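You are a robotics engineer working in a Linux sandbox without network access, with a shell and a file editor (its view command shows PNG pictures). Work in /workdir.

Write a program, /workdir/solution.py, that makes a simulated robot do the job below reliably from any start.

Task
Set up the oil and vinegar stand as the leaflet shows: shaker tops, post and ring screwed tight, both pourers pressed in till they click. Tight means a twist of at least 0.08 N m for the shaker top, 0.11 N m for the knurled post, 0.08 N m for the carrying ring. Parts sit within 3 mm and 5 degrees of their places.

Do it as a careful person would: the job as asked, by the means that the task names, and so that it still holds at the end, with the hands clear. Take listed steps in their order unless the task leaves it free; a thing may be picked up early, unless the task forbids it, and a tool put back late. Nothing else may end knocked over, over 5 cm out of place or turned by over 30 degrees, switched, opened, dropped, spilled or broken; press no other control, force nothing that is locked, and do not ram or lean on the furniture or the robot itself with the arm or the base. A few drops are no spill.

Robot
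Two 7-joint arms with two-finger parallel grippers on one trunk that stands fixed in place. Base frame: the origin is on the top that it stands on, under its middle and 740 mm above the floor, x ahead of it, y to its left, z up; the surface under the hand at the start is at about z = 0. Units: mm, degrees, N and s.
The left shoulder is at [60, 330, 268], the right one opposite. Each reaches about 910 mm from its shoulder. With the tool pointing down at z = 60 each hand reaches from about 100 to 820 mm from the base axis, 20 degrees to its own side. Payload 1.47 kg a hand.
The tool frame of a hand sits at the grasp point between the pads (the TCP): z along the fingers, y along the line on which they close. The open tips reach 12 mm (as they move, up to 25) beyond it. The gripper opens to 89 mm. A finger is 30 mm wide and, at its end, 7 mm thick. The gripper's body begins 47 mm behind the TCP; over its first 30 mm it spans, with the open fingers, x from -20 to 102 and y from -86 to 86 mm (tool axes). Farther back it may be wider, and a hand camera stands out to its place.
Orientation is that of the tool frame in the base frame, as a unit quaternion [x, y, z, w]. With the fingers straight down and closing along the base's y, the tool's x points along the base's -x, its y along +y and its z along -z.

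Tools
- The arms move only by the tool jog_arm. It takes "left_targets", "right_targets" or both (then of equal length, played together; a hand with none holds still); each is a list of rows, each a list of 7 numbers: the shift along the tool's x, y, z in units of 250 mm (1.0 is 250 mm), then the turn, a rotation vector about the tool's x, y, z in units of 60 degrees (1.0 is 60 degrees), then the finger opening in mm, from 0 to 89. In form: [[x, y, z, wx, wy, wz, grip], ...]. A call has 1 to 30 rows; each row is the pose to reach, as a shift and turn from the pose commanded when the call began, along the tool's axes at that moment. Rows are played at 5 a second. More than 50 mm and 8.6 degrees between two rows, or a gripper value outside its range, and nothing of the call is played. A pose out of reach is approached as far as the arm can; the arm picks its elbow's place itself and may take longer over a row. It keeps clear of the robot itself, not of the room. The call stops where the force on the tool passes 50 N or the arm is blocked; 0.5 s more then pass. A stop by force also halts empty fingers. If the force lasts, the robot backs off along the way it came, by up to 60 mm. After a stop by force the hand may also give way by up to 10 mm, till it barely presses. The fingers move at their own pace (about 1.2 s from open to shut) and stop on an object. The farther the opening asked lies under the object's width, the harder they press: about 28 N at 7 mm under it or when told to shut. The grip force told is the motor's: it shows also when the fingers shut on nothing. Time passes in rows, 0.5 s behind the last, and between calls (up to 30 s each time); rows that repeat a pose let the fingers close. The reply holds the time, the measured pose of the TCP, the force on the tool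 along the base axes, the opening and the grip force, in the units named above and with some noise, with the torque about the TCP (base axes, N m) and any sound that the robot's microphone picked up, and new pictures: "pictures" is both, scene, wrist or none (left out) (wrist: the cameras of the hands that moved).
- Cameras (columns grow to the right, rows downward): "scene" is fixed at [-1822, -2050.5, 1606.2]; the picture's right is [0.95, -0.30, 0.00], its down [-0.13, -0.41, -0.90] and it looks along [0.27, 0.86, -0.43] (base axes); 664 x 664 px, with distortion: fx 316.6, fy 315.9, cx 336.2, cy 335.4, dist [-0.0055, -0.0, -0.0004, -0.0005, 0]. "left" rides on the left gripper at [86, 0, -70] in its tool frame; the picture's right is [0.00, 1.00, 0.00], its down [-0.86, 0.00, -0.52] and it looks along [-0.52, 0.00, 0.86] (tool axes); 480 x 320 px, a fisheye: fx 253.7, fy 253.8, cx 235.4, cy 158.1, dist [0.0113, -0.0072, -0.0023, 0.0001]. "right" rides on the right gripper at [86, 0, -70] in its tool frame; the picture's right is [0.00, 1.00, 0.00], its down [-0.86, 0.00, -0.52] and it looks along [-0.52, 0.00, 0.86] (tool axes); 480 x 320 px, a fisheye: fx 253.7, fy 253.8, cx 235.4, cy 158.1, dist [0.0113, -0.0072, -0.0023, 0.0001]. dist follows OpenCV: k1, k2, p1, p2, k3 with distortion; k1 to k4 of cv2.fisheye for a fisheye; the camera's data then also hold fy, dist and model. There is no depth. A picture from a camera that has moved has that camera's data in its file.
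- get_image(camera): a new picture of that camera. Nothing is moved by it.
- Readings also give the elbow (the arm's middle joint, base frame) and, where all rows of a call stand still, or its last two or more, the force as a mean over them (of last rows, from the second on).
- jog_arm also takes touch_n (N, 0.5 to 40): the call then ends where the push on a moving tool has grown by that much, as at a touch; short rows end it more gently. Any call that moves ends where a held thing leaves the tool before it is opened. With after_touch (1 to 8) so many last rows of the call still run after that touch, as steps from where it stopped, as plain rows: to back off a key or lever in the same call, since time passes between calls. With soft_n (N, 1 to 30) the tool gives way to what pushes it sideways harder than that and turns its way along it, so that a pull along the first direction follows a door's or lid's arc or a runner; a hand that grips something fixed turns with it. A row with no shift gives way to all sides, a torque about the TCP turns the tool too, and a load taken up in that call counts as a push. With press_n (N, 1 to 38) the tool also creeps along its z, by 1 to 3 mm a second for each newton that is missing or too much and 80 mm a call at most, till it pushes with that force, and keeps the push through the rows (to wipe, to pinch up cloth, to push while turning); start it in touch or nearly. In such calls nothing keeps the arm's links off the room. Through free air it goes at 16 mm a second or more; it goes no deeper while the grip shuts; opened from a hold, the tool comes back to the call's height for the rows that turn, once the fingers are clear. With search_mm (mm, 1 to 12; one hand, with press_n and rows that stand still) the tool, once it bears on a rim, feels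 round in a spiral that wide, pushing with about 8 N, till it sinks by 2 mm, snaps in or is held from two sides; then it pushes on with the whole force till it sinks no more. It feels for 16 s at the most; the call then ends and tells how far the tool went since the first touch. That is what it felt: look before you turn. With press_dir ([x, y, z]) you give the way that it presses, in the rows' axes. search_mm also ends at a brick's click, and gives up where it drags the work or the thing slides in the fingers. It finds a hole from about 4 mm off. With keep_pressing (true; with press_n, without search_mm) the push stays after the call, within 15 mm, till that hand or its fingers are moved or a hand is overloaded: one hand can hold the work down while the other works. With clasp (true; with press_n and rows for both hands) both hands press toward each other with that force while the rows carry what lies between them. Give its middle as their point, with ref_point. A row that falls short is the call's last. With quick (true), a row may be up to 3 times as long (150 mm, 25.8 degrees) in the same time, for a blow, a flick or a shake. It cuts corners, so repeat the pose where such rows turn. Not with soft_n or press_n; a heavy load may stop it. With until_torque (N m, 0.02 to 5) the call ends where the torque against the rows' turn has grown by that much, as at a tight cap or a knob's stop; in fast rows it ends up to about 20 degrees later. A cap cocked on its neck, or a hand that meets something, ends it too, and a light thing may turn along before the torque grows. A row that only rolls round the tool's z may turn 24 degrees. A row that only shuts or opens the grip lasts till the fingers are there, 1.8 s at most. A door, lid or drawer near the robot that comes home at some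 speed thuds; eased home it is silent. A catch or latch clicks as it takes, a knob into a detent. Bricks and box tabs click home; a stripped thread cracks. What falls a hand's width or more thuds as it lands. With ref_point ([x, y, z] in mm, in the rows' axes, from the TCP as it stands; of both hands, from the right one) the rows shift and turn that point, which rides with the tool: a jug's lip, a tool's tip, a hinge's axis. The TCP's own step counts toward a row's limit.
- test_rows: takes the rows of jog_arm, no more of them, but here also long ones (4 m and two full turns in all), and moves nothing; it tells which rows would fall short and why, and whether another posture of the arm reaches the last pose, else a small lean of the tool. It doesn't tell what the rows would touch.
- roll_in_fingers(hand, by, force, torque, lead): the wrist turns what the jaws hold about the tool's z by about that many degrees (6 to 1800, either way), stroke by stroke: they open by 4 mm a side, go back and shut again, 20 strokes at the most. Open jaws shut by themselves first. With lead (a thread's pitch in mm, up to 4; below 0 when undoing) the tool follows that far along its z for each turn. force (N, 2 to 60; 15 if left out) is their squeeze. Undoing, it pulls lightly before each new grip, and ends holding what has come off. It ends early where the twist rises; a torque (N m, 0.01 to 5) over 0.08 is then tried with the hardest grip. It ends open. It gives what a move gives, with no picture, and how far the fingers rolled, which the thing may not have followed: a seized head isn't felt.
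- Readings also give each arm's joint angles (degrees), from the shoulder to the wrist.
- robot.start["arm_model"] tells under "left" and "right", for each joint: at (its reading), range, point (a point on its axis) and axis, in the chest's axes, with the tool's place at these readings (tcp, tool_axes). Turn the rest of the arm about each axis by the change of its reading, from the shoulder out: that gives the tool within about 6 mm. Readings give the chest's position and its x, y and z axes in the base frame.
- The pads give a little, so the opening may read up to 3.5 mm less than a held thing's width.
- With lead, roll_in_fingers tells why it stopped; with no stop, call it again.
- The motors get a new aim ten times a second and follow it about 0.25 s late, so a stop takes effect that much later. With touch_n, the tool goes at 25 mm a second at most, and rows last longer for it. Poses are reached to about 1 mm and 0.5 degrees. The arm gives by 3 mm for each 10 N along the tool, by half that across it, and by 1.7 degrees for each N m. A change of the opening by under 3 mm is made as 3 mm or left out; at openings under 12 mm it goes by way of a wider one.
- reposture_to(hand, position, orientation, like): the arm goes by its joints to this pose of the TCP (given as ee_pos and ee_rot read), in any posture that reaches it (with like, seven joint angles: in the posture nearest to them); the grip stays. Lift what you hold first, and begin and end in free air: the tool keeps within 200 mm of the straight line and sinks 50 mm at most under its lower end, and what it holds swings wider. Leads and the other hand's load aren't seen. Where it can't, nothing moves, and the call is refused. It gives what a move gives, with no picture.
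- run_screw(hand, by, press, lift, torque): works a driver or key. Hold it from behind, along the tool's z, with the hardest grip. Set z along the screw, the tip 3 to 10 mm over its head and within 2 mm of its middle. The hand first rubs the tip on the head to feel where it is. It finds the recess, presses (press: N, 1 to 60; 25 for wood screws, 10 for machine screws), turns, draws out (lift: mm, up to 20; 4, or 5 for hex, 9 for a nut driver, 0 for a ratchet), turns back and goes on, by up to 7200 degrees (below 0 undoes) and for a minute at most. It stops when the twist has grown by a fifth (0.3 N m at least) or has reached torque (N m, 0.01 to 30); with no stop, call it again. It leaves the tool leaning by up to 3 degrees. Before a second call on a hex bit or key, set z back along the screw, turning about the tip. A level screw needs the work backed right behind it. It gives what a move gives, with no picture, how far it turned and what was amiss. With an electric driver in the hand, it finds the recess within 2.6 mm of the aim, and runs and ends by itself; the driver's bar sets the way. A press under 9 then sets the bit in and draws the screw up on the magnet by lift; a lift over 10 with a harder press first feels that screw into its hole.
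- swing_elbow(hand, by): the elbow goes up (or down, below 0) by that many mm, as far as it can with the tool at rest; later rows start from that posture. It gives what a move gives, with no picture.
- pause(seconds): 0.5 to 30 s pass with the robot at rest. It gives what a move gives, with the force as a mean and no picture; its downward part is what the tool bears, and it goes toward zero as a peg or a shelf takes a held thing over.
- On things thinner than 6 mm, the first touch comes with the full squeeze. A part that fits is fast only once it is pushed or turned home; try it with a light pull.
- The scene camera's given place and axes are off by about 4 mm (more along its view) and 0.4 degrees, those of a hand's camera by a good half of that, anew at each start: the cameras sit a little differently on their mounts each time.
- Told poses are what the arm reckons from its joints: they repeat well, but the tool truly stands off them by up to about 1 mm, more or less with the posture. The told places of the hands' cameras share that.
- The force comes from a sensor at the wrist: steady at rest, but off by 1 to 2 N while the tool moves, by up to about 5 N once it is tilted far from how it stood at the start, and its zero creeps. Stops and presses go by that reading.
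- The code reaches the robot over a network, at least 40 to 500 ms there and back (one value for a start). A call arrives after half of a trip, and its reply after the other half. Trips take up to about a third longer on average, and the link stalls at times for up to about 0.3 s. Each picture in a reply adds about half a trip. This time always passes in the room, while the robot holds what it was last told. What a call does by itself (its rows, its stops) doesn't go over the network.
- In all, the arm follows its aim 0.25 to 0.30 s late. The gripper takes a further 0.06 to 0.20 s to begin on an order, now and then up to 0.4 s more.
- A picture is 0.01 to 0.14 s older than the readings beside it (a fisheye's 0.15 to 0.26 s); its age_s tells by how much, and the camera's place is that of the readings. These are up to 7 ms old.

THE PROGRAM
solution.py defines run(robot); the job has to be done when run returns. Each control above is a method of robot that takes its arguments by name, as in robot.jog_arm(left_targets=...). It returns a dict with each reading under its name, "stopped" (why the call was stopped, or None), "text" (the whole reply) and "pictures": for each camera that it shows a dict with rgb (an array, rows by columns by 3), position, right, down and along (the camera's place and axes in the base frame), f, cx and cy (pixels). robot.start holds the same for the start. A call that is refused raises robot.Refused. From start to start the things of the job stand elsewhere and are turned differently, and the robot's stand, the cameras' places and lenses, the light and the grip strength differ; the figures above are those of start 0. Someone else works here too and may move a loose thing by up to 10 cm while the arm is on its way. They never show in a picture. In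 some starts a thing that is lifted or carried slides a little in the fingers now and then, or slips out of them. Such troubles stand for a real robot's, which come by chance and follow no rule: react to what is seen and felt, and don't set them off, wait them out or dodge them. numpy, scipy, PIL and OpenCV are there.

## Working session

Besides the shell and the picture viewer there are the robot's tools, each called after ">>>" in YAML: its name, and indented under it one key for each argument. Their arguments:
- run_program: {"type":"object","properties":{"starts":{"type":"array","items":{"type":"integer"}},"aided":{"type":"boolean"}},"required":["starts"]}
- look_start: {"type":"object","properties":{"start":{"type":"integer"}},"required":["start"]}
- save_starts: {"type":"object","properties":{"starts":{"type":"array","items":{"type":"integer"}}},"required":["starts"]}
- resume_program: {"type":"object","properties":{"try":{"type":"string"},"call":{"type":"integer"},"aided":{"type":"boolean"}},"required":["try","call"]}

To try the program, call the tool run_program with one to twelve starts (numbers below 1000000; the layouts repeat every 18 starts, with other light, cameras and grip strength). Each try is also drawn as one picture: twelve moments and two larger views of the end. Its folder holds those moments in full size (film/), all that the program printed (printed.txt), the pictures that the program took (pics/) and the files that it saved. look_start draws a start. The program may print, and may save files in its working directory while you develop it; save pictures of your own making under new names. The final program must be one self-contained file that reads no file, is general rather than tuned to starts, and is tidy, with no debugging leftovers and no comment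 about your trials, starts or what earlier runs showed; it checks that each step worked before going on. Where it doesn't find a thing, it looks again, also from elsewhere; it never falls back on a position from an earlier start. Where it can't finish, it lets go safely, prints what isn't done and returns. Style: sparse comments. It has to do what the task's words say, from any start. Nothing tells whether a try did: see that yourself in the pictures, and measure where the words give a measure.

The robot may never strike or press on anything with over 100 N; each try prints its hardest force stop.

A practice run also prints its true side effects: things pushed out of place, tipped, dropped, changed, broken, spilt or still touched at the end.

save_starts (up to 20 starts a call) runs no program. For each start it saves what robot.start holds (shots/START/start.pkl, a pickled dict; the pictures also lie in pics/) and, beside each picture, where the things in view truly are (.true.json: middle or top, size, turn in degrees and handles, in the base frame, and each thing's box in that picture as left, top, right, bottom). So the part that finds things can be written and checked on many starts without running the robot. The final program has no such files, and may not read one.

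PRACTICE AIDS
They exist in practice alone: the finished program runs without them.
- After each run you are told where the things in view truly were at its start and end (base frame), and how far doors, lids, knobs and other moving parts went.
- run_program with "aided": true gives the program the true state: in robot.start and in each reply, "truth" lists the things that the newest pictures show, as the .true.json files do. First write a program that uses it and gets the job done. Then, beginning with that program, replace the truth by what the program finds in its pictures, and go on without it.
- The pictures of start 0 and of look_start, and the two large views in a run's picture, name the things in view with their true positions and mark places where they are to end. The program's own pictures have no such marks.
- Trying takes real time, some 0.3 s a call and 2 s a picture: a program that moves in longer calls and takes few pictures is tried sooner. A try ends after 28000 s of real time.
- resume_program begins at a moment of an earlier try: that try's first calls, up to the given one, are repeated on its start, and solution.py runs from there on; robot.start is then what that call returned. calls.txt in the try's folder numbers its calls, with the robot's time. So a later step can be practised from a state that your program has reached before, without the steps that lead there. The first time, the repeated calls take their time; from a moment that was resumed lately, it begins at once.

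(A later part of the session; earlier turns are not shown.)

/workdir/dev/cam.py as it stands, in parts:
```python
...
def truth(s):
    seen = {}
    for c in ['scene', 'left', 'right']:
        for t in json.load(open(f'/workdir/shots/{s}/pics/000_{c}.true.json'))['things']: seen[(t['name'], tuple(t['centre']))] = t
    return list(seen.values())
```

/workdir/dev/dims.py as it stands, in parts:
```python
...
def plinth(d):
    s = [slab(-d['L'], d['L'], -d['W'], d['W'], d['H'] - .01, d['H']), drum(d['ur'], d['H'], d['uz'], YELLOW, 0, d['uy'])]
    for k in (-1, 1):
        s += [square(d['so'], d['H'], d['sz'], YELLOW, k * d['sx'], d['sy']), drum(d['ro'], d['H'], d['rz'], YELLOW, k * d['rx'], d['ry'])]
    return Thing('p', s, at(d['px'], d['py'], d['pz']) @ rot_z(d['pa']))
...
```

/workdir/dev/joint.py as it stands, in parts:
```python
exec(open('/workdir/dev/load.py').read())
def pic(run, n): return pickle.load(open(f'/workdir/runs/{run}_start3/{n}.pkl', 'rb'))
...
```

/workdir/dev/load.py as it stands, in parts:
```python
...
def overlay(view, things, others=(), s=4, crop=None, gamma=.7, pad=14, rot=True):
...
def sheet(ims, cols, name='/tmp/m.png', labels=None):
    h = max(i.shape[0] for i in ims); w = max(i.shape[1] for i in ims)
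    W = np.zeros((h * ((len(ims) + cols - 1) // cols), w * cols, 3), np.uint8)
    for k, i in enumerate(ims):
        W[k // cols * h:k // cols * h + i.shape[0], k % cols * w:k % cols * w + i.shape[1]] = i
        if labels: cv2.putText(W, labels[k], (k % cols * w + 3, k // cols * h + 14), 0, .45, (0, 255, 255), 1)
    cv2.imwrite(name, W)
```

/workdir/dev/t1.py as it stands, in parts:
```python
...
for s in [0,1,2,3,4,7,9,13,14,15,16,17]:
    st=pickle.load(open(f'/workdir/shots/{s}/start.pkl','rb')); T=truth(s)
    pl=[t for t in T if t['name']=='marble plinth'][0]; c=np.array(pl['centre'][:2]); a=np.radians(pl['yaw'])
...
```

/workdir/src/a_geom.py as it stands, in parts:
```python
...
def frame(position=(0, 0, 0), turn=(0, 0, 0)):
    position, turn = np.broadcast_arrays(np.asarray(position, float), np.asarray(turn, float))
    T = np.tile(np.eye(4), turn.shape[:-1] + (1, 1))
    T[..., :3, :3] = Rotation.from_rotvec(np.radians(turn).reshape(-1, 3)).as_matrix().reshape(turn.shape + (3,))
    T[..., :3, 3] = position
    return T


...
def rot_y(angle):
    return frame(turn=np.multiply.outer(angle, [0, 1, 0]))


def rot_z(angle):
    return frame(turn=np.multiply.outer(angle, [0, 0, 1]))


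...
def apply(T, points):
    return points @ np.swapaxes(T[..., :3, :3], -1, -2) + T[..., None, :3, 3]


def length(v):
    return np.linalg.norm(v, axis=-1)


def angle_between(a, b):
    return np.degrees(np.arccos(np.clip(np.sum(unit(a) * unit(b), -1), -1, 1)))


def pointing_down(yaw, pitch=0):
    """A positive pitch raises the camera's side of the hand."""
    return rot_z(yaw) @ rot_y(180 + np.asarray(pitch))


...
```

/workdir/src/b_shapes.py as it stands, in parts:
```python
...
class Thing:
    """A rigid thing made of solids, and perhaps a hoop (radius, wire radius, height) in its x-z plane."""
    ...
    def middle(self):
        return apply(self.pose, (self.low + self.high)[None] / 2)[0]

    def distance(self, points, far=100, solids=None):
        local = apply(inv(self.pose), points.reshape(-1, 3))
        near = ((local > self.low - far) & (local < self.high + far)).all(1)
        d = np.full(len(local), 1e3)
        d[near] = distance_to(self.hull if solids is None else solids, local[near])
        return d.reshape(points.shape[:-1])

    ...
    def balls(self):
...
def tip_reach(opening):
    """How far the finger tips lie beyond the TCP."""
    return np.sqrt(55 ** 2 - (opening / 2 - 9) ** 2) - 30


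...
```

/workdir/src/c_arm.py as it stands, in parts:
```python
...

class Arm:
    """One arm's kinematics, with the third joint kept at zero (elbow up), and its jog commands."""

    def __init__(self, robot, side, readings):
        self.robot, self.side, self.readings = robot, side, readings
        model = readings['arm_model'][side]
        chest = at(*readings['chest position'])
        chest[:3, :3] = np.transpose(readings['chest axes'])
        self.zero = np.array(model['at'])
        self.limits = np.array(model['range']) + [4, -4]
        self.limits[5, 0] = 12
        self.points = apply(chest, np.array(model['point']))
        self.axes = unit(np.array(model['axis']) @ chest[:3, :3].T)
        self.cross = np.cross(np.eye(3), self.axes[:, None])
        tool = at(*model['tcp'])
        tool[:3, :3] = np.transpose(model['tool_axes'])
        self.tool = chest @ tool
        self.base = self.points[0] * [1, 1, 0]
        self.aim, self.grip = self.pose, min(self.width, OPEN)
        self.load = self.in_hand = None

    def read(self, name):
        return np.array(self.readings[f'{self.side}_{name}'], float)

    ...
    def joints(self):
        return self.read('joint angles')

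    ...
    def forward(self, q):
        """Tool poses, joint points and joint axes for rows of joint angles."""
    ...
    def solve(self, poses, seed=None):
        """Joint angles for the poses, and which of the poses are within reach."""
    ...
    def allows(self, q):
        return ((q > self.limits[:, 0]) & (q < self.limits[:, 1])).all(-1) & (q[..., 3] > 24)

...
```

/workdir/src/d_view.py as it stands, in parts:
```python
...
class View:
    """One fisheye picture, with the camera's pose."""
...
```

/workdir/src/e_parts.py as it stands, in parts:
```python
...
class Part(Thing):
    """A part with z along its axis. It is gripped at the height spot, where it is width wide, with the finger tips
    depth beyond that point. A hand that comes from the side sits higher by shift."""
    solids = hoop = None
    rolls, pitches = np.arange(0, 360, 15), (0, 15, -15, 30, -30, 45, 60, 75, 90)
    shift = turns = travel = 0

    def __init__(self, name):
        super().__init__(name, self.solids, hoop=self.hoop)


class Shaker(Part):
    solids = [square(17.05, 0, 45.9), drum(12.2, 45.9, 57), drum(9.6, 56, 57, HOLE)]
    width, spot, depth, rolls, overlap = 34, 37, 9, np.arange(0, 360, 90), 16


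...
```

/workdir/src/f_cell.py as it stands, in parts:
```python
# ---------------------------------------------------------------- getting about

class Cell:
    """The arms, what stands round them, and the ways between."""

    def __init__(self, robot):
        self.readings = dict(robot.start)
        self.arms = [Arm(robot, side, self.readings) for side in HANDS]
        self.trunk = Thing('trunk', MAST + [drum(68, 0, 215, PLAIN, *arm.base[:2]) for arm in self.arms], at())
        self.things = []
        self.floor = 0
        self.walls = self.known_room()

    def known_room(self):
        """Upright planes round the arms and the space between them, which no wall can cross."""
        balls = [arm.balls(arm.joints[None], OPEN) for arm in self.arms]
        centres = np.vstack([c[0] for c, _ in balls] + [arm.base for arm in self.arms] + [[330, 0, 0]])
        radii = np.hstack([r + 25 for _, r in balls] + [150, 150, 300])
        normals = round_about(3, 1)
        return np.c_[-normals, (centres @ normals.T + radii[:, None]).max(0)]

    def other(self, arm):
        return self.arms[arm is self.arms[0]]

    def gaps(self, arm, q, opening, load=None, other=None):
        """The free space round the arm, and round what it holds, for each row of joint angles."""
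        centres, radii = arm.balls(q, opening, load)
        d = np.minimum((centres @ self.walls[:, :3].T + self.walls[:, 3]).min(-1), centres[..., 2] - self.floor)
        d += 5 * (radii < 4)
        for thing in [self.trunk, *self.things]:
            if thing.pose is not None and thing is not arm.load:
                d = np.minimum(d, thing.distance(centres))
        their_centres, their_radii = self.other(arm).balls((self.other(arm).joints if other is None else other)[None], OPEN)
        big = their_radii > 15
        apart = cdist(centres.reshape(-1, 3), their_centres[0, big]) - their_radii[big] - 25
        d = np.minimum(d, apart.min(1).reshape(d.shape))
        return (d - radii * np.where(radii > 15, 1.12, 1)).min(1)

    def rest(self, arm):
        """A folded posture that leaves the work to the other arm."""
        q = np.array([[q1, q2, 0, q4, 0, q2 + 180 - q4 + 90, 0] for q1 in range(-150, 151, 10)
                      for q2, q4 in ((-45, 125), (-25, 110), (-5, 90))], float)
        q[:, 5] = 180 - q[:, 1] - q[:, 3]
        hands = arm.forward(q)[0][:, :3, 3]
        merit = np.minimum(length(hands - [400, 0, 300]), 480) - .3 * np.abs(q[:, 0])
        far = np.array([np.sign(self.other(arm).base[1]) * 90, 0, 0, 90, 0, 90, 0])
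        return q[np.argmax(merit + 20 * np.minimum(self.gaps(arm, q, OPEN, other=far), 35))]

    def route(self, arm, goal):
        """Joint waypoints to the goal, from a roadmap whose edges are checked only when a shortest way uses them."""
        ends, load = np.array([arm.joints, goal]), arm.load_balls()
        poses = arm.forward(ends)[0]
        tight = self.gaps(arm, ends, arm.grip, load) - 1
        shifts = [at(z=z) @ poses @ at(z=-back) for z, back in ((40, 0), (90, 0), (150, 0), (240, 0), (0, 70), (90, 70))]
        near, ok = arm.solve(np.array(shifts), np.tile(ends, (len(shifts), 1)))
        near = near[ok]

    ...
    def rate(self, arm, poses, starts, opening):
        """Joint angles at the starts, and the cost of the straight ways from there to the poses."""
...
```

```bash
cd /workdir; python - <<'E'
p='src/f_cell.py'; s=open(p).read()
a=s.index("    def rest(self, arm):"); b=s.index("    def route(")
s=s[:a]+'''    def choose_rests(self):
        """A folded posture for each arm that leaves the work to the other."""
        q = np.array([[q1, q2, 0, q4, 0, 180 - q2 - q4, 0] for q1 in range(-120, 121, 10)
                      for q2, q4 in ((-45, 125), (-25, 110), (-5, 90))], float)
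        for arm in self.arms:
            merit = np.minimum(length(arm.forward(q)[0][:, :2, 3] - [350, 0]), 520) - np.abs(q[:, 0])
            upright = np.array([0, -20, 0, 30, 0, 90, 0.])
            arm.parked = q[np.argmax(merit + 20 * np.minimum(self.gaps(arm, q, OPEN, other=upright), 35))]

'''+s[b:]
s=s.replace("        self.walls = self.known_room()\n","        self.walls = self.known_room()\n        self.choose_rests()\n")
s+='''    def grasps(self, part, pose):
        """Tool poses in the part's frame, by pitch and roll, and which of them keep the finger tips off the table."""
        pitch, roll = np.meshgrid(part.pitches, part.rolls, indexing='ij')
        tip = tip_reach(part.width)
        held = at(z=part.spot) @ pointing_down(roll, pitch) @ at(x=part.shift * np.sin(np.radians(pitch)), z=part.depth - tip)
        corners = np.array([[x, y * (part.width / 2 + 7), tip] for x in (-15, 15) for y in (-1, 1)])
        back = (1.5 - apply(pose @ held, corners)[..., 2].min(-1)).clip(0) / np.maximum(-(pose @ held)[..., 2, 2], .1)
        return held @ at(z=-back), back < part.depth - 2.5

    def pick_costs(self, arm, part):
        """For each pitch, the best way to take the part: cost, tool pose, opening, joints where the approach begins."""
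        held, ok = self.grasps(part, part.pose)
        poses = part.pose @ held
        best = [(np.inf,)] * len(poses)
        for spare, extra in ((26, 0), (12, 4)):
            q, cost = np.zeros(ok.shape + (7,)), np.full(ok.shape, np.inf)
            q[ok], cost[ok] = self.rate(arm, poses[ok], poses[ok] @ at(z=-HOVER), part.width + spare)
            cost += extra + np.abs(q - arm.joints).max(-1) / 80 + angle_between(poses[..., :3, 2], [0, 0, -1]) / 8
            cost += self.doubt * RNG.random(ok.shape)
            for i, j in enumerate(cost.argmin(1)):
                if cost[i, j] < best[i][0]:
                    best[i] = cost[i, j], poses[i, j], part.width + spare, q[i, j]
        return best

    def place_costs(self, arm, part, seat, held):
        """Tool poses that put the part on its seat with any of the grasps, with costs and joints above the seat."""
        poses = seat @ rot_z(part.rolls - part.rolls[0])[:, None] @ held
        flat = poses.reshape(-1, 4, 4)
        q, cost = self.rate(arm, flat, at(z=part.overlap + RISE) @ flat, part.width + 10)
        ok = np.isfinite(cost)
        cost[ok] += self.rate(arm, flat[ok], flat[ok] @ at(z=-HOVER), part.width + 10)[1]
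        cost = cost / 2 + np.abs(q - arm.joints).max(-1) / 80 + self.doubt * RNG.random(len(cost))
        return poses, cost.reshape(poses.shape[:2]), q.reshape(poses.shape[:2] + (7,))

    def plan_pick(self, part, seat):
        """The cheapest grasp that also serves to put the part on the seat: cost, arm, tool pose, opening, joints."""
        plans = []
        for arm in self.arms:
            picks = [pick for pick in self.pick_costs(arm, part) if np.isfinite(pick[0])]
            if picks:
                held = inv(part.pose) @ np.array([pick[1] for pick in picks])
                costs = self.place_costs(arm, part, seat, held)[1].min(0)
                plans += [(pick[0] + cost, arm, *pick[1:]) for pick, cost in zip(picks, costs) if np.isfinite(cost)]
        return min(plans, key=lambda plan: plan[0], default=None)

    def plan_strokes(self, grip, opening):
        """The arm with the widest free range of rolls about a grip from above; these rolls, and their joints."""
        plans = []
        for arm in self.arms:
            rolls = np.arange(0, 360, 6.)
            poses = grip @ rot_z(rolls)
            q, cost = self.rate(arm, poses, poses @ at(z=-HOVER), opening)
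            free = cost < 25
            joined = free & np.roll(free, 1) & (np.abs(q - np.roll(q, 1, 0)).max(1) < 20)
            for first in np.nonzero(free & ~joined)[0]:
                n = np.argmin(np.roll(joined, -first - 1)) + 1
                busy = np.abs(arm.joints - arm.parked).max() > 5
                plans.append((n * (2 if busy else 1), arm, rolls[first] + 6 * np.arange(n), np.roll(q, -first, 0)[:n]))
        return max(plans, key=lambda plan: plan[0], default=None)


'''
s=s.replace("        self.floor = 0\n","        self.floor = self.doubt = 0\n")
s=s.replace("# ---------------------------------------------------------------- getting about\n","# ---------------------------------------------------------------- getting about\n\nHOVER, RISE = 60, 25\n\n")
open(p,'w').write(s)
E
cat > dev/world.py <<'E'
exec(open('/workdir/dev/load.py').read()); exec(open('/workdir/dev/cam.py').read())
exec(open('/workdir/dev/truthpose.py').read())
def layout(s):
    out = []
    for t in truth(s % 18) + truth(s % 18 + 18):
        if not any(o['name'] == t['name'] and length(np.subtract(o['centre'], t['centre'])) < 10 for o in out): out.append(t)
    return out
def make(name):
    for k, c in (('shaker top', Top), ('shaker', Shaker), ('bottle', Bottle), ('post', Post), ('ring', Ring), ('pourer', Pourer)):
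        if k in name: return c(name)
    for k, c in (('plinth', PLINTH), ('block', BLOCK), ('leaflet', LEAFLET)):
        if k in name: return Thing(name, c)
def cell_for(s):
    st = pickle.load(open(f'/workdir/shots/{s}/start.pkl', 'rb'))
    c = Cell(type('R', (), dict(start=st, Refused=Exception)))
    for t in layout(s):
        th = make(t['name'])
        if th: th.pose = true_pose(t); c.things.append(th)
    return c
E
cat > dev/truthpose.py <<'E'
def true_pose(t):
    c, name = np.array(t['centre'], float), t['name']
    if 'leaflet' in name: return at(c[0], c[1], 0) @ rot_z(t['yaw']) @ LEAFLET_LEAN
    if t['tilt'] < 3 or not any(k in name for k in ('ring', 'pourer', 'bottle', 'shaker', 'post')):
        return at(c[0], c[1], t['foot_top_z'][0]) @ rot_z(t['yaw'])
    if 'ring' in name: return at(*c) @ rot_z(t['yaw'] - 90) @ rot_y(t['tilt']) @ rot_z(90) @ at(z=-28.3)
    return at(*c) @ rot_z(t['yaw'] + 180) @ rot_y(t['tilt']) @ at(z=-t['size'][2] / 2)
E
cat > dev/feas.py <<'E'
exec(open('/workdir/dev/world.py').read())
for s in map(int, sys.argv[1:]):
    c = cell_for(s); N = lambda k: [t for t in c.things if k in t.name]
    pl = N('plinth')[0]; P = pl.pose
    def setq(a, q): c.readings[a.side + '_joint angles'] = list(q)
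    first = [a.parked.copy() for a in c.arms]
    n = -P[:3, 1]; realwall = np.array([[*n, 490 - n @ P[:3, 3]]]); worst = 1e3
    c.floor = 170; things = c.things; c.things = []; hull = c.walls
    for a in c.arms:
        c.walls = hull; c.things = []; c.floor = 170
        path = c.route(a, a.parked); c.walls = realwall; c.things = things; c.floor = 0
        worst = min(worst, min(c.gaps(a, np.linspace(u, v, 30), OPEN).min() for u, v in zip(path, path[1:]))); setq(a, a.parked)
    c.choose_rests()
    print(s, 'initial gap', round(worst), 'rests', [(int(f[0]), int(f[1]), int(a.parked[0]), int(a.parked[1])) for f, a in zip(first, c.arms)])
    for a in c.arms: setq(a, a.parked)
    tops, pours = N('shaker top'), N('pourer')
    steps = [(N('salt'), at(*SQUARE_SEATS[0], 20)), (N('pepper'), at(*SQUARE_SEATS[1], 20)), (tops[:1], at(*SQUARE_SEATS[0], 68)), (tops[1:], at(*SQUARE_SEATS[1], 68)),
             (N('post'), at(*STUD, 20)), (N('ring'), at(*STUD, 150)), (N('oil'), at(*ROUND_SEATS[0], 20)), (N('vinegar'), at(*ROUND_SEATS[1], 20)),
             (pours[:1], at(*ROUND_SEATS[0], 120)), (pours[1:], at(*ROUND_SEATS[1], 120))]
    for parts, seat in steps:
        if not parts: print('   missing'); continue
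        part = parts[0]; seat = P @ seat; t0 = time.time()
        plan = c.plan_pick(part, seat); msg = f'   {part.name:15s}'
        if plan is None:
            msg += ' NO PLAN ' + str([[round(p[0], 1) for p in c.pick_costs(a, part)] for a in c.arms])
            held = c.grasps(part, at(z=500))[0][:, 0]
            msg += ' place ' + str([np.round(c.place_costs(a, part, seat, held)[1].min(0), 1).tolist() for a in c.arms])
        else:
            cost, a, pose, opening, q = plan; o = c.other(a); setq(o, o.parked); a.grip = opening
            held = inv(part.pose) @ pose
            msg += f' {a.side:5s} cost {cost:5.1f} tilt {angle_between(pose[:3, 2], [0, 0, -1]):3.0f} open +{opening - part.width:.0f}'
            try:
                n1 = len(c.route(a, q)); setq(a, a.solve(at(z=45) @ pose, q)[0][0]); a.load, a.in_hand, a.grip = part, inv(held), part.width
                poses, cost, qs = c.place_costs(a, part, seat, held[None]); k = cost[:, 0].argmin()
                n2 = len(c.route(a, qs[k, 0])); setq(a, qs[k, 0]); msg += f' place {cost[k, 0]:5.1f} nodes {n1} {n2} q {np.round(qs[k, 0]).astype(int)}'
            except Trouble as e: msg += ' ' + str(e)
            a.load = None
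        part.pose = seat
        if part.turns:
            w = 44 if isinstance(part, Ring) else part.width
            r = c.plan_strokes(seat @ at(z=part.spot + 25 - part.depth) @ pointing_down(0), w + 12)
            msg += f' strokes {r[1].side} {r[2][-1] - r[2][0]:.0f}' if r else ' NO STROKES'
        print(msg, f'{time.time() - t0:.1f}s')
E
python dev/feas.py 0 2 3
```

```text
Traceback (most recent call last):
  File "/workdir/dev/feas.py", line 11, in <module>
    path = c.route(a, a.parked); c.walls = realwall; c.things = things; c.floor = 0
  File "/workdir/src/f_cell.py", line 89, in route
    raise Trouble(f'no free way for the {arm.side} arm')
Trouble: no free way for the right arm
```

```bash
cd /workdir; cat > /tmp/t.py <<'E'
exec(open('/workdir/dev/world.py').read())
c = cell_for(0); c.things = []; c.floor = 170
for a in c.arms:
    print(a.parked, a.joints, c.gaps(a, np.linspace(a.joints, a.parked, 12), OPEN))
    cen, r = a.balls(a.parked[None], OPEN); print(np.c_[cen[0], r][:10])
print(c.walls)
E
python /tmp/t.py
```

```text
[80. -5.  0. 90.  0. 95.  0.] [   9.    14.3   26.5   81.3   -6.4   85.9 -144.7] [ 38.35  64.57  69.98  73.18  75.4   76.6   76.78  65.84  38.33  13.79  -7.4  -24.  ]
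[[122.53 -25.86 671.57  55.  ]
 [110.68  41.33 665.6   48.  ]
 [ 98.83 108.51 659.63  48.  ]
 [ 86.99 175.69 653.66  50.  ]
 [ 75.14 242.88 647.69  50.  ]
 [ 63.29 310.06 641.72  50.  ]
 [ 64.43 303.4  564.54  68.  ]
 [ 55.37 354.93 559.92  62.  ]
 [ 57.58 342.36 413.96  68.  ]
 [129.16 -63.29 671.7   52.  ]]
[80. -5.  0. 90.  0. 95.  0.] [-104.6  -19.8   37.6  119.3   12.4   77.   108.5] [ 22.12 -21.86 -42.06 -63.04 -50.56 -33.57  -6.94  28.12   2.11   9.73  29.   -10.42]
[[ 122.54   25.54  671.56   55.  ]
 [ 110.69  -41.66  665.59   48.  ]
 [  98.84 -108.85  659.62   48.  ]
 [  86.99 -176.05  653.64   50.  ]
 [  75.13 -243.25  647.67   50.  ]
 [  63.28 -310.45  641.7    50.  ]
 [  64.47 -303.8   564.53   68.  ]
 [  55.37 -355.4   559.89   62.  ]
 [  57.58 -342.8   413.94   68.  ]
 [ 129.12   62.94  671.63   52.  ]]
[[ -1.    -0.    -0.   630.  ]
 [ -0.94  -0.34  -0.   610.1 ]
 [ -0.77  -0.64  -0.   552.79]
 [ -0.5   -0.87  -0.   465.52]
 [ -0.17  -0.98  -0.   485.17]
 [  0.17  -0.98  -0.   464.41]
 [  0.5   -0.87  -0.   405.72]
 [  0.77  -0.64  -0.   316.18]
 [  0.94  -0.34  -0.   206.6 ]
 [  1.    -0.    -0.    90.2 ]
 [  0.94   0.34  -0.   206.74]
 [  0.77   0.64  -0.   355.85]
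 [  0.5    0.87  -0.   565.9 ]
 [  0.17   0.98  -0.   739.53]
 [ -0.17   0.98  -0.   828.9 ]
 [ -0.5    0.87  -0.   823.24]
 [ -0.77   0.64  -0.   723.23]
 [ -0.94   0.34  -0.   610.1 ]]
```

```bash
cd /workdir; python - <<'E'
p='src/f_cell.py'; s=open(p).read()
a=s.index("        self.walls = self.known_room()"); b=s.index("    def other(")
s=s[:a]+"        self.wall = np.array([0, 0, 0, 1e3])\n\n"+s[b:]
s=s.replace("d = np.minimum((centres @ self.walls[:, :3].T + self.walls[:, 3]).min(-1), centres[..., 2] - self.floor)","d = np.minimum(centres @ self.wall[:3] + self.wall[3], centres[..., 2] - self.floor)")
a=s.index("    def choose_rests(self):"); b=s.index("    def route(")
s=s[:a]+'''    def set_wall(self, plinth):
        """Takes the wall to run behind the stand, and gives each arm a rest as far out of the way as the wall allows."""
        inward = -plinth[:3, 1]
        self.wall = np.r_[inward, WALL - inward @ plinth[:3, 3]]
        for arm in self.arms:
            q = FOLDED + np.outer(np.arange(-90, 91, 10), np.eye(7)[0])
            merit = np.minimum(length(arm.forward(q)[0][:, :2, 3] - plinth[:2, 3]), 520) - np.abs(q[:, 0])
            arm.parked = q[np.argmax(merit + 20 * np.minimum(self.gaps(arm, q, OPEN, other=FOLDED), 35))]

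'''+s[b:]
s=s.replace("HOVER, RISE = 60, 25\n","HOVER, RISE, WALL = 60, 25, 490\n")
open(p,'w').write(s)
p='src/c_arm.py'; s=open(p).read()
s=s.replace("class Arm:","FOLDED = np.array([0, -45, 0, 125, 0, 100, 0.])\n\n\nclass Arm:")
s=s.replace("        self.load = self.in_hand = None\n","        self.load = self.in_hand = None\n        self.parked = FOLDED\n")
open(p,'w').write(s)
p='dev/feas.py'; s=open(p).read()
a=s.index("    first = "); b=s.index("    for a in c.arms: setq(a, a.parked)\n    tops")
s=s[:a]+'''    worst = 1e3; things = c.things; nowall = c.wall; c.set_wall(P); realwall = c.wall
    for a in c.arms:
        c.wall = nowall; c.things = []; c.floor = 170
        path = c.route(a, FOLDED); c.wall = realwall; c.things = things; c.floor = 0
        worst = min(worst, min(c.gaps(a, np.linspace(u, v, 30), OPEN).min() for u, v in zip(path, path[1:]))); setq(a, FOLDED)
    print(s, 'initial gap', round(worst), 'rests', [int(a.parked[0]) for a in c.arms])
    if os.environ.get('INIT'): continue
'''+s[b:]
open(p,'w').write(s)
E
INIT=1 python dev/feas.py $(seq 0 35); python dev/feas.py 0 2 3
```

```text
0 initial gap 84 rests [-40, -70]
1 initial gap 85 rests [-20, -90]
2 initial gap -2 rests [-40, 0]
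3 initial gap 85 rests [-70, -40]
4 initial gap 51 rests [0, -90]
5 initial gap 84 rests [-10, -90]
6 initial gap 84 rests [-20, -90]
7 initial gap 84 rests [-60, -70]
8 initial gap 77 rests [-60, -70]
9 initial gap 84 rests [-10, -90]
10 initial gap 84 rests [-40, -70]
11 initial gap 69 rests [-60, -70]
12 initial gap 81 rests [-20, -90]
13 initial gap 56 rests [-90, -90]
14 initial gap 85 rests [0, -90]
15 initial gap 84 rests [-60, -70]
16 initial gap 0 rests [-40, 0]
17 initial gap 63 rests [0, -90]
18 initial gap 79 rests [-40, -70]
19 initial gap 85 rests [-20, -90]
20 initial gap 8 rests [-40, 0]
21 initial gap 84 rests [-70, -40]
22 initial gap 65 rests [0, -90]
23 initial gap 85 rests [-10, -90]
24 initial gap 85 rests [-20, -90]
25 initial gap 85 rests [-60, -70]
26 initial gap 81 rests [-60, -70]
27 initial gap 81 rests [-10, -90]
28 initial gap 85 rests [-40, -70]
29 initial gap 53 rests [-60, -70]
30 initial gap 84 rests [-20, -90]
31 initial gap 45 rests [-90, -90]
32 initial gap 84 rests [0, -90]
33 initial gap 81 rests [-60, -70]
34 initial gap 55 rests [-40, 0]
35 initial gap 64 rests [0, -90]
0 initial gap 84 rests [-40, -70]
   salt shaker     left  cost  13.8 tilt   0 open +26 place   5.8 nodes 2 2 q [ 58  -4   0 142   0  42 -32] 0.1s
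   pepper shaker   left  cost  11.1 tilt   0 open +26 place   5.4 nodes 2 3 q [ 64  10   0 125   0  45 -26] 0.1s
   shaker top      left  cost  13.5 tilt   0 open +26 place   8.2 nodes 3 3 q [ 58  -5   0 141   0  44 -32] strokes left 336 0.2s
   shaker top      left  cost  17.4 tilt  15 open +26 place   8.3 nodes 2 3 q [ 62  19   0 108   5  68  14] strokes left 336 0.2s
   knurled post    left  cost   7.3 tilt   0 open +26 place   2.3 nodes 2 3 q [ 56   1   0 123   0  56  11] strokes left 336 0.5s
   carrying ring   NO PLAN [[np.float64(7.7), inf, inf, np.float64(8.4)], [inf, inf, inf, inf]] place [[inf, inf, inf, inf], [inf, inf, inf, inf]] strokes left 336 0.1s
   oil bottle      left  cost  11.0 tilt  15 open +26 place   4.2 nodes 3 3 q [ 43  -8   0 135  19  52  91] 0.5s
   vinegar bottle  left  cost  12.2 tilt  15 open +26 place   3.5 nodes 3 3 q [ 60  23   0  91  -4  80 -14] 0.6s
   pourer          left  cost  19.3 tilt   8 open +26 place   9.9 nodes 3 3 q [  17   44    0   98   58  122 -148] 0.4s
   pourer          NO PLAN [[inf, inf, inf, inf, inf], [inf, inf, inf, inf, inf]] place [[10.3, 9.5, 11.0, 10.1, 11.5], [11.7, 11.8, 11.8, 12.1, 12.3]] 0.2s
2 initial gap -2 rests [-40, 0]
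   salt shaker     right cost  12.1 tilt   0 open +26 place   5.3 nodes 2 3 q [ 40  25   0 103   0  52 -50] 0.2s
   pepper shaker   left  cost  16.2 tilt  15 open +26 place   7.7 nodes 2 3 q [ 37   2   0 138  23  33 -71] 0.1s
   shaker top      left  cost  14.0 tilt   0 open +26 place   7.6 nodes 3 3 q [ 34  18   0 112   0  50 -56] strokes left 336 0.3s
   shaker top      right cost  17.6 tilt  15 open +26 place   8.1 nodes 2 3 q [ 46  24   0 100   0  71   1] strokes right 336 0.2s
   knurled post    right cost   8.9 tilt  15 open +26 place   1.9 nodes 2 3 q [38 21  0 95  2 79  7] strokes right 336 0.5s
   carrying ring   left  cost  12.8 tilt   0 open +26 place   6.1 nodes 2 3 q [  12   20    0  135  104   92 -155] strokes left 336 0.4s
   oil bottle      right cost  11.5 tilt  15 open +26 place   4.4 nodes 2 3 q [29 24  0 91 11 76 40] 0.4s
   vinegar bottle  right cost  12.2 tilt  15 open +26 place   5.4 nodes 2 4 q [ 47  -7   0 134 -18  47  74] 0.9s
   pourer          left  cost  24.8 tilt  17 open +26 place  11.7 nodes 3 4 q [  11   51    0   86   81  109 -137] 1.0s
   pourer          right cost  19.9 tilt   0 open +26 place  10.1 nodes 2 3 q [ 76  32   0 111 -65 108 148] 0.3s
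3 initial gap 85 rests [-70, -40]
   salt shaker     right cost  12.8 tilt   0 open +26 place   5.4 nodes 2 3 q [ 64  10   0 125   0  45 -26] 0.1s
   pepper shaker   right cost  11.0 tilt   0 open +26 place   5.6 nodes 3 2 q [ 58  -4   0 142   0  42 -32] 0.2s
   shaker top      left  cost  16.5 tilt   0 open +26 place   8.0 nodes 2 3 q [ 48 -22   0 157   0  45  48] strokes left 336 0.2s
   shaker top      left  cost  13.6 tilt   0 open +26 place   7.9 nodes 2 2 q [ 57  -7   0 143   0  44  57] strokes left 336 0.2s
   knurled post    left  cost   7.4 tilt   0 open +26 place   2.1 nodes 2 3 q [ 47 -14   0 139   0  55   2] strokes left 336 0.5s
   carrying ring   NO PLAN [[np.float64(8.4), inf, inf, np.float64(9.2)], [np.float64(9.3), inf, inf, np.float64(9.1)]] place [[inf, inf, inf, inf], [inf, inf, inf, inf]] strokes left 336 0.1s
   oil bottle      left  cost  11.4 tilt  15 open +26 place   4.3 nodes 3 3 q [ 30 -20   0 145  18  57  80] 0.5s
   vinegar bottle  left  cost  11.4 tilt  15 open +26 place   3.5 nodes 2 3 q [ 52   8   0 112  -2  75  -7] 0.4s
   pourer          right cost  19.4 tilt   0 open +26 place  11.1 nodes 2 3 q [  27   35    0  107   76  101 -143] 0.2s
   pourer          left  cost  21.5 tilt   8 open +26 place  11.2 nodes 3 3 q [ 74  52   0  70 -42 130 145] 0.4s
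```

```bash
cd /workdir; python - <<'E'
p='src/e_parts.py'; s=open(p).read()
s=s.replace("    rolls, pitches = np.arange(0, 360, 15), (0, 15, -15, 30, -30, 45, 60, 75, 90)\n","    rolls = spins = np.arange(0, 360, 15)\n    pitches = (0, 15, -15, 30, -30, 45, 60, 75, 90)\n")
s=s.replace("    width, spot, depth, rolls, overlap = 34, 37, 9, np.arange(0, 360, 90), 16\n","    width, spot, depth, overlap = 34, 37, 9, 16\n    rolls = spins = np.arange(0, 360, 90)\n")
open(p,'w').write(s)
p='src/f_cell.py'; s=open(p).read()
s=s.replace("rot_z(part.rolls - part.rolls[0])","rot_z(part.spins)")
open(p,'w').write(s)
E
sed -i 's/c.floor = 170/c.floor = 280/' dev/feas.py
(python dev/feas.py $(seq 0 8) > /tmp/a.txt &  python dev/feas.py $(seq 9 17) > /tmp/b.txt; wait); cat /tmp/a.txt /tmp/b.txt | grep -E "initial|NO|no free|missing|open \+12|cost +[3-9][0-9]|strokes [a-z]+ [12]?[0-9][0-9] " | sed 's/np.float64//g'
```

```text
0 initial gap 84 rests [-40, -70]
   pourer          NO PLAN [[inf, inf, inf, inf, inf], [inf, inf, inf, inf, inf]] place [[10.3, 9.5, 11.0, 10.1, 11.5], [11.7, 11.8, 11.8, 12.1, 12.3]] 0.2s
1 initial gap 85 rests [-20, -90]
   carrying ring   left  cost  51.2 tilt   0 open +26 place  11.1 nodes 3 3 q [  31   10    0  150  122   88 -163] strokes left 336 0.2s
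2 initial gap -2 rests [-40, 0]
3 initial gap 85 rests [-70, -40]
4 initial gap -8 rests [0, -90]
5 initial gap 84 rests [-10, -90]
6 initial gap 84 rests [-20, -90]
7 initial gap 84 rests [-60, -70]
8 initial gap 77 rests [-60, -70]
   pourer          right cost  32.5 tilt  15 open +12 place  12.5 nodes 3 3 q [  38   34    0   95   41  115 -148] 0.3s
   pourer          right cost  31.1 tilt  17 open +12 place  10.9 nodes 3 3 q [  19   48    0   91   46  131 -151] 0.4s
9 initial gap 84 rests [-10, -90]
10 initial gap 84 rests [-40, -70]
11 initial gap 69 rests [-60, -70]
   carrying ring   NO PLAN [[(7.5), inf, inf, (8.9)], [inf, inf, inf, inf]] place [[inf, 6.4, 5.8, inf], [5.2, 5.2, 5.1, 5.3]] strokes left 336 0.2s
   oil bottle      left  cost  11.6 tilt  15 open +26 no free way for the left arm 0.6s
12 initial gap 81 rests [-20, -90]
13 initial gap 56 rests [-90, -90]
   missing
   pourer          right cost  20.4 tilt  15 open +12 place   3.8 nodes 3 3 q [  11   28    0  118   46  115 -156] 0.2s
14 initial gap 85 rests [0, -90]
   salt shaker     NO PLAN [[inf, inf, inf, inf, inf, inf, inf, inf, inf], [inf, inf, inf, inf, inf, inf, inf, inf, inf]] place [[5.8, 7.3, 6.9, 8.9, 8.4, 10.5, 11.9, inf, inf], [6.9, 7.9, 7.7, 9.4, 8.9, 11.2, 15.4, inf, inf]] 0.2s
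   carrying ring   NO PLAN [[inf, inf, inf, inf], [inf, inf, inf, inf]] place [[10.9, 5.4, 5.1, inf], [4.8, 4.9, 4.8, 4.8]] strokes right 336 0.2s
   oil bottle      right cost  10.7 tilt  15 open +26 no free way for the right arm 0.8s
   vinegar bottle  right cost  10.6 tilt  15 open +26 no free way for the right arm 0.8s
   pourer          right cost  20.2 tilt   0 open +26 no free way for the right arm 0.7s
   pourer          right cost  17.8 tilt   0 open +26 no free way for the right arm 0.7s
15 initial gap 84 rests [-60, -70]
   pourer          left  cost  39.5 tilt  15 open +26 place  12.7 nodes 4 3 q [  34   50    0   68   42  126 -142] 0.5s
16 initial gap 3 rests [-40, 0]
17 initial gap 63 rests [0, -90]
```

```bash
cd /workdir; cat > dev/why.py <<'E'
exec(open('/workdir/dev/world.py').read())
def why(c, arm, q, opening):
    cen, r = arm.balls(q[None], opening); cen = cen[0]; r = r * np.where(r > 15, 1.12, 1); out = [(cen[:, 2] - r + 5 * (r < 4), 'table'), (cen @ c.wall[:3] + c.wall[3] - r, 'wall')]
    out += [(t.distance(cen) - r, t.name) for t in [c.trunk] + c.things]
    return [(n, int(d.argmin()), round(float(d.min()), 1), np.round(cen[d.argmin()]).astype(int).tolist()) for d, n in out if d.min() < 5]
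if __name__ == '__main__':
  for s, key, xy in ((0, 'pourer', (67, -185)), (11, 'ring', (182, -162)), (14, 'salt', (107, 3)), (14, 'ring', (489, -313)), (1, 'ring', (208, -196))):
    c = cell_for(s); c.set_wall([t for t in c.things if 'plinth' in t.name][0].pose)
    part = min((t for t in c.things if key in t.name), key=lambda t: length(t.middle[:2] - xy)); print(s, key, part.pose[:3, 2])
    held, ok = c.grasps(part, part.pose)
    for a in c.arms:
        poses = (part.pose @ held)[ok]; q, good = a.solve(poses); n = 0
        for p, qq, g in zip(poses, q, good):
            tilt = angle_between(p[:3, 2], [0, 0, -1])
            if tilt < 35 and n < 7: n += 1; print('  ', a.side, 'tilt', round(tilt), 'x', p[:3, 0], g, np.round(qq).astype(int), why(c, a, qq, part.width + 12) if g else '')
  for s in (2, 4, 16):
    c = cell_for(s); c.set_wall([t for t in c.things if 'plinth' in t.name][0].pose)
    for a in c.arms:
        for k in np.linspace(0, 1, 9):
            w = why(c, a, a.joints + k * (FOLDED - a.joints), OPEN)
            if w: print(s, a.side, k, w)
E
python dev/why.py
```

```text
0 pourer [-0.03  1.    0.  ]
   left tilt 15 x [-0.03  1.    0.  ] True [  94   27    0  117  -23   41 -155] [('trunk', 3, -45.6, [35, 8, 442])]
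   left tilt 0 x [-0.03  1.    0.  ] False [  89   26    0  119    0   35 -179] 
   left tilt 15 x [-0.03  1.    0.  ] True [ 84  27   0 117  24  40 157] []
   left tilt 8 x [-0.03  0.99 -0.14] False [  89   22    0  127    0   22 -178] 
   left tilt 17 x [-0.07  0.99  0.13] True [  95   31    0  107  -17   53 -160] [('trunk', 3, -50.3, [31, -15, 439])]
   left tilt 8 x [-0.03  0.99  0.14] False [  89   30    0  109    0   48 -179] 
   left tilt 17 x [0.   0.99 0.13] True [ 83  31   0 108  18  52 162] []
   right tilt 15 x [-0.03  1.    0.  ] False [ 106  -50    0 -169  -21   44   30] 
   right tilt 0 x [-0.03  1.    0.  ] False [  87  -58    0 -166    0   44   -5] 
   right tilt 15 x [-0.03  1.    0.  ] False [  70  -44    0 -171   21   43  -38] 
   right tilt 8 x [-0.03  0.99 -0.14] False [  88  -38    0 -174   -1   40   -3] 
   right tilt 17 x [-0.07  0.99  0.13] False [ 117 -100    0 -157  -17   78   28] 
   right tilt 8 x [-0.03  0.99  0.14] False [  86  -97    0 -157    1   68   -6] 
   right tilt 17 x [0.   0.99 0.13] False [  62  -71    0 -163   21   56  -41] 
11 ring [ 0.31 -0.94 -0.14]
   left tilt 0 x [ 0.31 -0.95 -0.  ] True [ 76  26   0 118   0  35   4] []
   left tilt 7 x [ 0.31 -0.94  0.12] True [ 76  23   0 126  -1  24   5] []
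   right tilt 0 x [ 0.31 -0.95 -0.  ] False [  52  -26    0 -178    0   24  124] 
   right tilt 7 x [ 0.31 -0.94  0.12] False [ 56 -22   0 178 -11  29 138] 
14 salt [0. 0. 1.]
   left tilt 0 x [ 0.1   0.99 -0.  ] True [ 82  -5   0 157   0  28 166] [('trunk', 33, -28.1, [53, 9, 102])]
   left tilt 0 x [-0.99  0.1  -0.  ] True [  82   -5    0  157    0   28 -104] [('trunk', 38, -32.4, [19, 12, 132])]
   left tilt 0 x [-0.1  -0.99 -0.  ] True [ 82  -5   0 157   0  28 -14] [('trunk', 20, -28.1, [53, 9, 102])]
   left tilt 0 x [ 0.99 -0.1  -0.  ] True [ 82  -5   0 157   0  28  76] [('trunk', 21, -0.9, [104, -27, 120])]
   left tilt 15 x [0.1  0.96 0.26] True [ 84   4   0 143  -4  47 171] [('trunk', 34, -27.3, [75, -15, 118])]
   left tilt 15 x [-0.96  0.1   0.26] True [  75   -2    0  152   23   37 -131] [('trunk', 38, -4.9, [47, 9, 152])]
   left tilt 15 x [-0.1  -0.96  0.26] False [ 85 -10   0 169  24   7 -35] 
   right tilt 0 x [ 0.1   0.99 -0.  ] True [ 82  -4   0 156   0  28  -2] [('trunk', 33, -28.1, [53, 9, 102])]
   right tilt 0 x [-0.99  0.1  -0.  ] True [ 82  -4   0 156   0  28 -92] [('trunk', 38, -32.4, [19, 12, 132])]
   right tilt 0 x [-0.1  -0.99 -0.  ] False [ 82  -4   0 156   0  28 178] 
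   right tilt 0 x [ 0.99 -0.1  -0.  ] True [ 82  -4   0 156   0  28  88] [('trunk', 21, -0.9, [104, -27, 120])]
   right tilt 15 x [0.1  0.96 0.26] False [ 83  -9   0 169   4   5  -5] 
   right tilt 15 x [-0.96  0.1   0.26] True [  75   -2    0  153   27   34 -122] [('trunk', 38, -4.9, [47, 9, 152])]
   right tilt 15 x [-0.1  -0.96  0.26] False [ 82   5   0 142  -1  48 179] 
14 ring [ 0.57 -0.81 -0.14]
   left tilt 0 x [ 0.57 -0.82 -0.  ] False [56 72  0 36  0 70  1] 
   left tilt 7 x [ 0.57 -0.81  0.12] False [56 72  0 39  0 62  1] 
   right tilt 0 x [ 0.57 -0.82 -0.  ] True [  1  15   0 137   0  28  56] [('knurled post', 35, -17.2, [511, -307, 135]), ('fittings block', 24, -10.1, [518, -302, 7])]
   right tilt 7 x [ 0.57 -0.81  0.12] True [  3  14   0 140 -15  24  71] [('knurled post', 35, -16.6, [502, -294, 136]), ('fittings block', 24, -11.7, [518, -302, 8])]
1 ring [-0.61  0.78 -0.14]
   left tilt 0 x [-0.62  0.79 -0.  ] True [  75   30    0  112    0   38 -157] []
   left tilt 7 x [-0.61  0.78  0.12] True [  74   34    0  104    3   49 -161] []
   right tilt 0 x [-0.62  0.79 -0.  ] False [  44  -27    0 -177    0   24  -84] 
   right tilt 7 x [-0.61  0.78  0.12] False [  41  -28    0 -177   16   25 -102] 
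2 right 0.0 [('wall', 7, -2.2, [-32, -428, 529])]
2 right 0.125 [('wall', 7, 1.2, [-49, -424, 523])]
16 right 0.0 [('wall', 7, 3.7, [9, -422, 541])]
16 right 0.125 [('wall', 7, 0.0, [-12, -426, 536])]
16 right 0.25 [('wall', 7, 0.5, [-33, -425, 529])]
```

```bash
cd /workdir; python - <<'E'
exec(open('/workdir/dev/load.py').read())
ims=[]
for n in ('mast1','mast2'):
    p = pickle.load(open(f'runs/017_start3/{n}.pkl','rb')); v = View(p, frame([4.9,-1.1,.2],[-.31,.2,.2]) if length(np.array(p['position'])[1]-330)>330 else np.eye(4))
    print(n, p['position'])
    ims.append(overlay(v, [Thing('m', MAST, at())], s=3))
sheet(ims,1)
E
```

```text
Traceback (most recent call last):
  File "<stdin>", line 4, in <module>
  File "/workdir/src/a_geom.py", line 56, in length
    return np.linalg.norm(v, axis=-1)
           ~~~~~~~~~~~~~~^^^^^^^^^^^^
numpy.exceptions.AxisError: axis -1 is out of bounds for array of dimension 0
```

View /tmp/m.png

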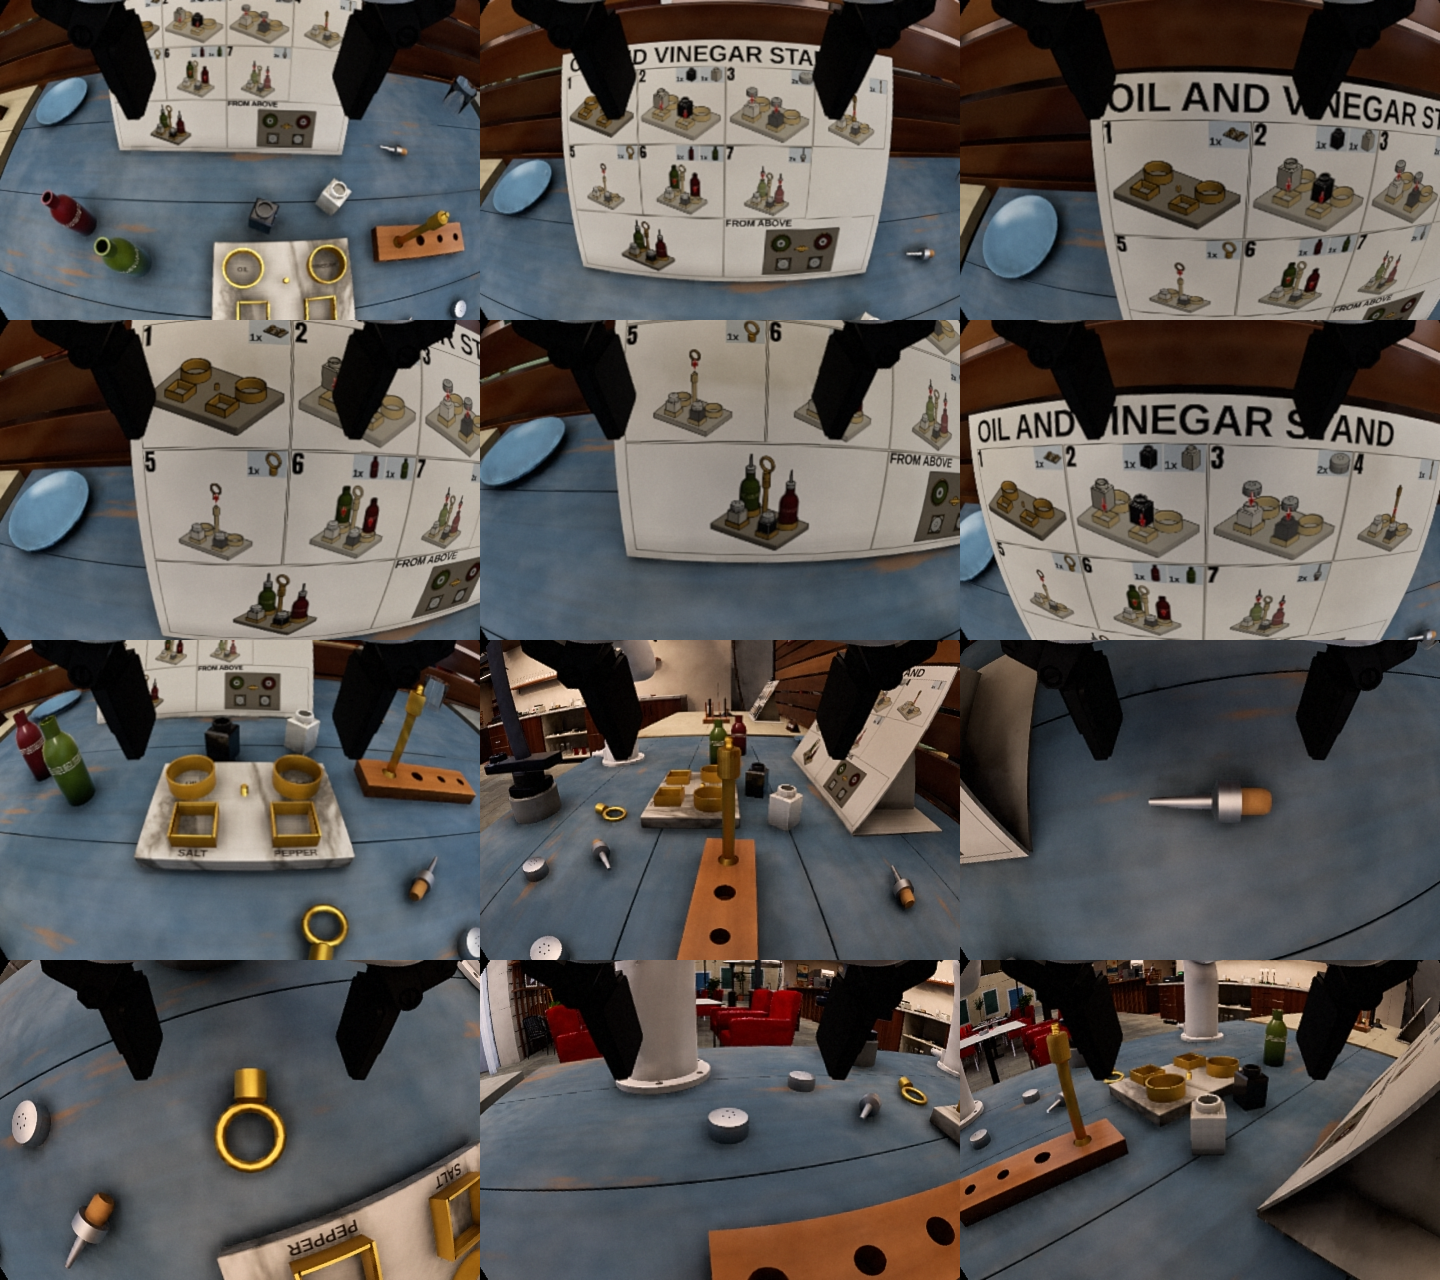

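```bash
cd /workdir; python - <<'E'
exec(open('/workdir/dev/load.py').read())
ims=[]
for n in ('mast1','mast2'):
    p = pickle.load(open(f'runs/017_start3/{n}.pkl','rb')); print(n, p['position'])
    v = View(p, frame([4.9,-1.1,.2],[-.31,.2,.2]) if p['position'][1] < 0 else frame([.6,1.35,1.5],[.02,-.16,.14]))
    ims.append(overlay(v, [Thing('m', MAST, at())], s=3))
sheet(ims,1)
E
```

```text
mast1 [310.7   1.3 318.8]
mast2 [   0.9 -310.1  318.9]
```

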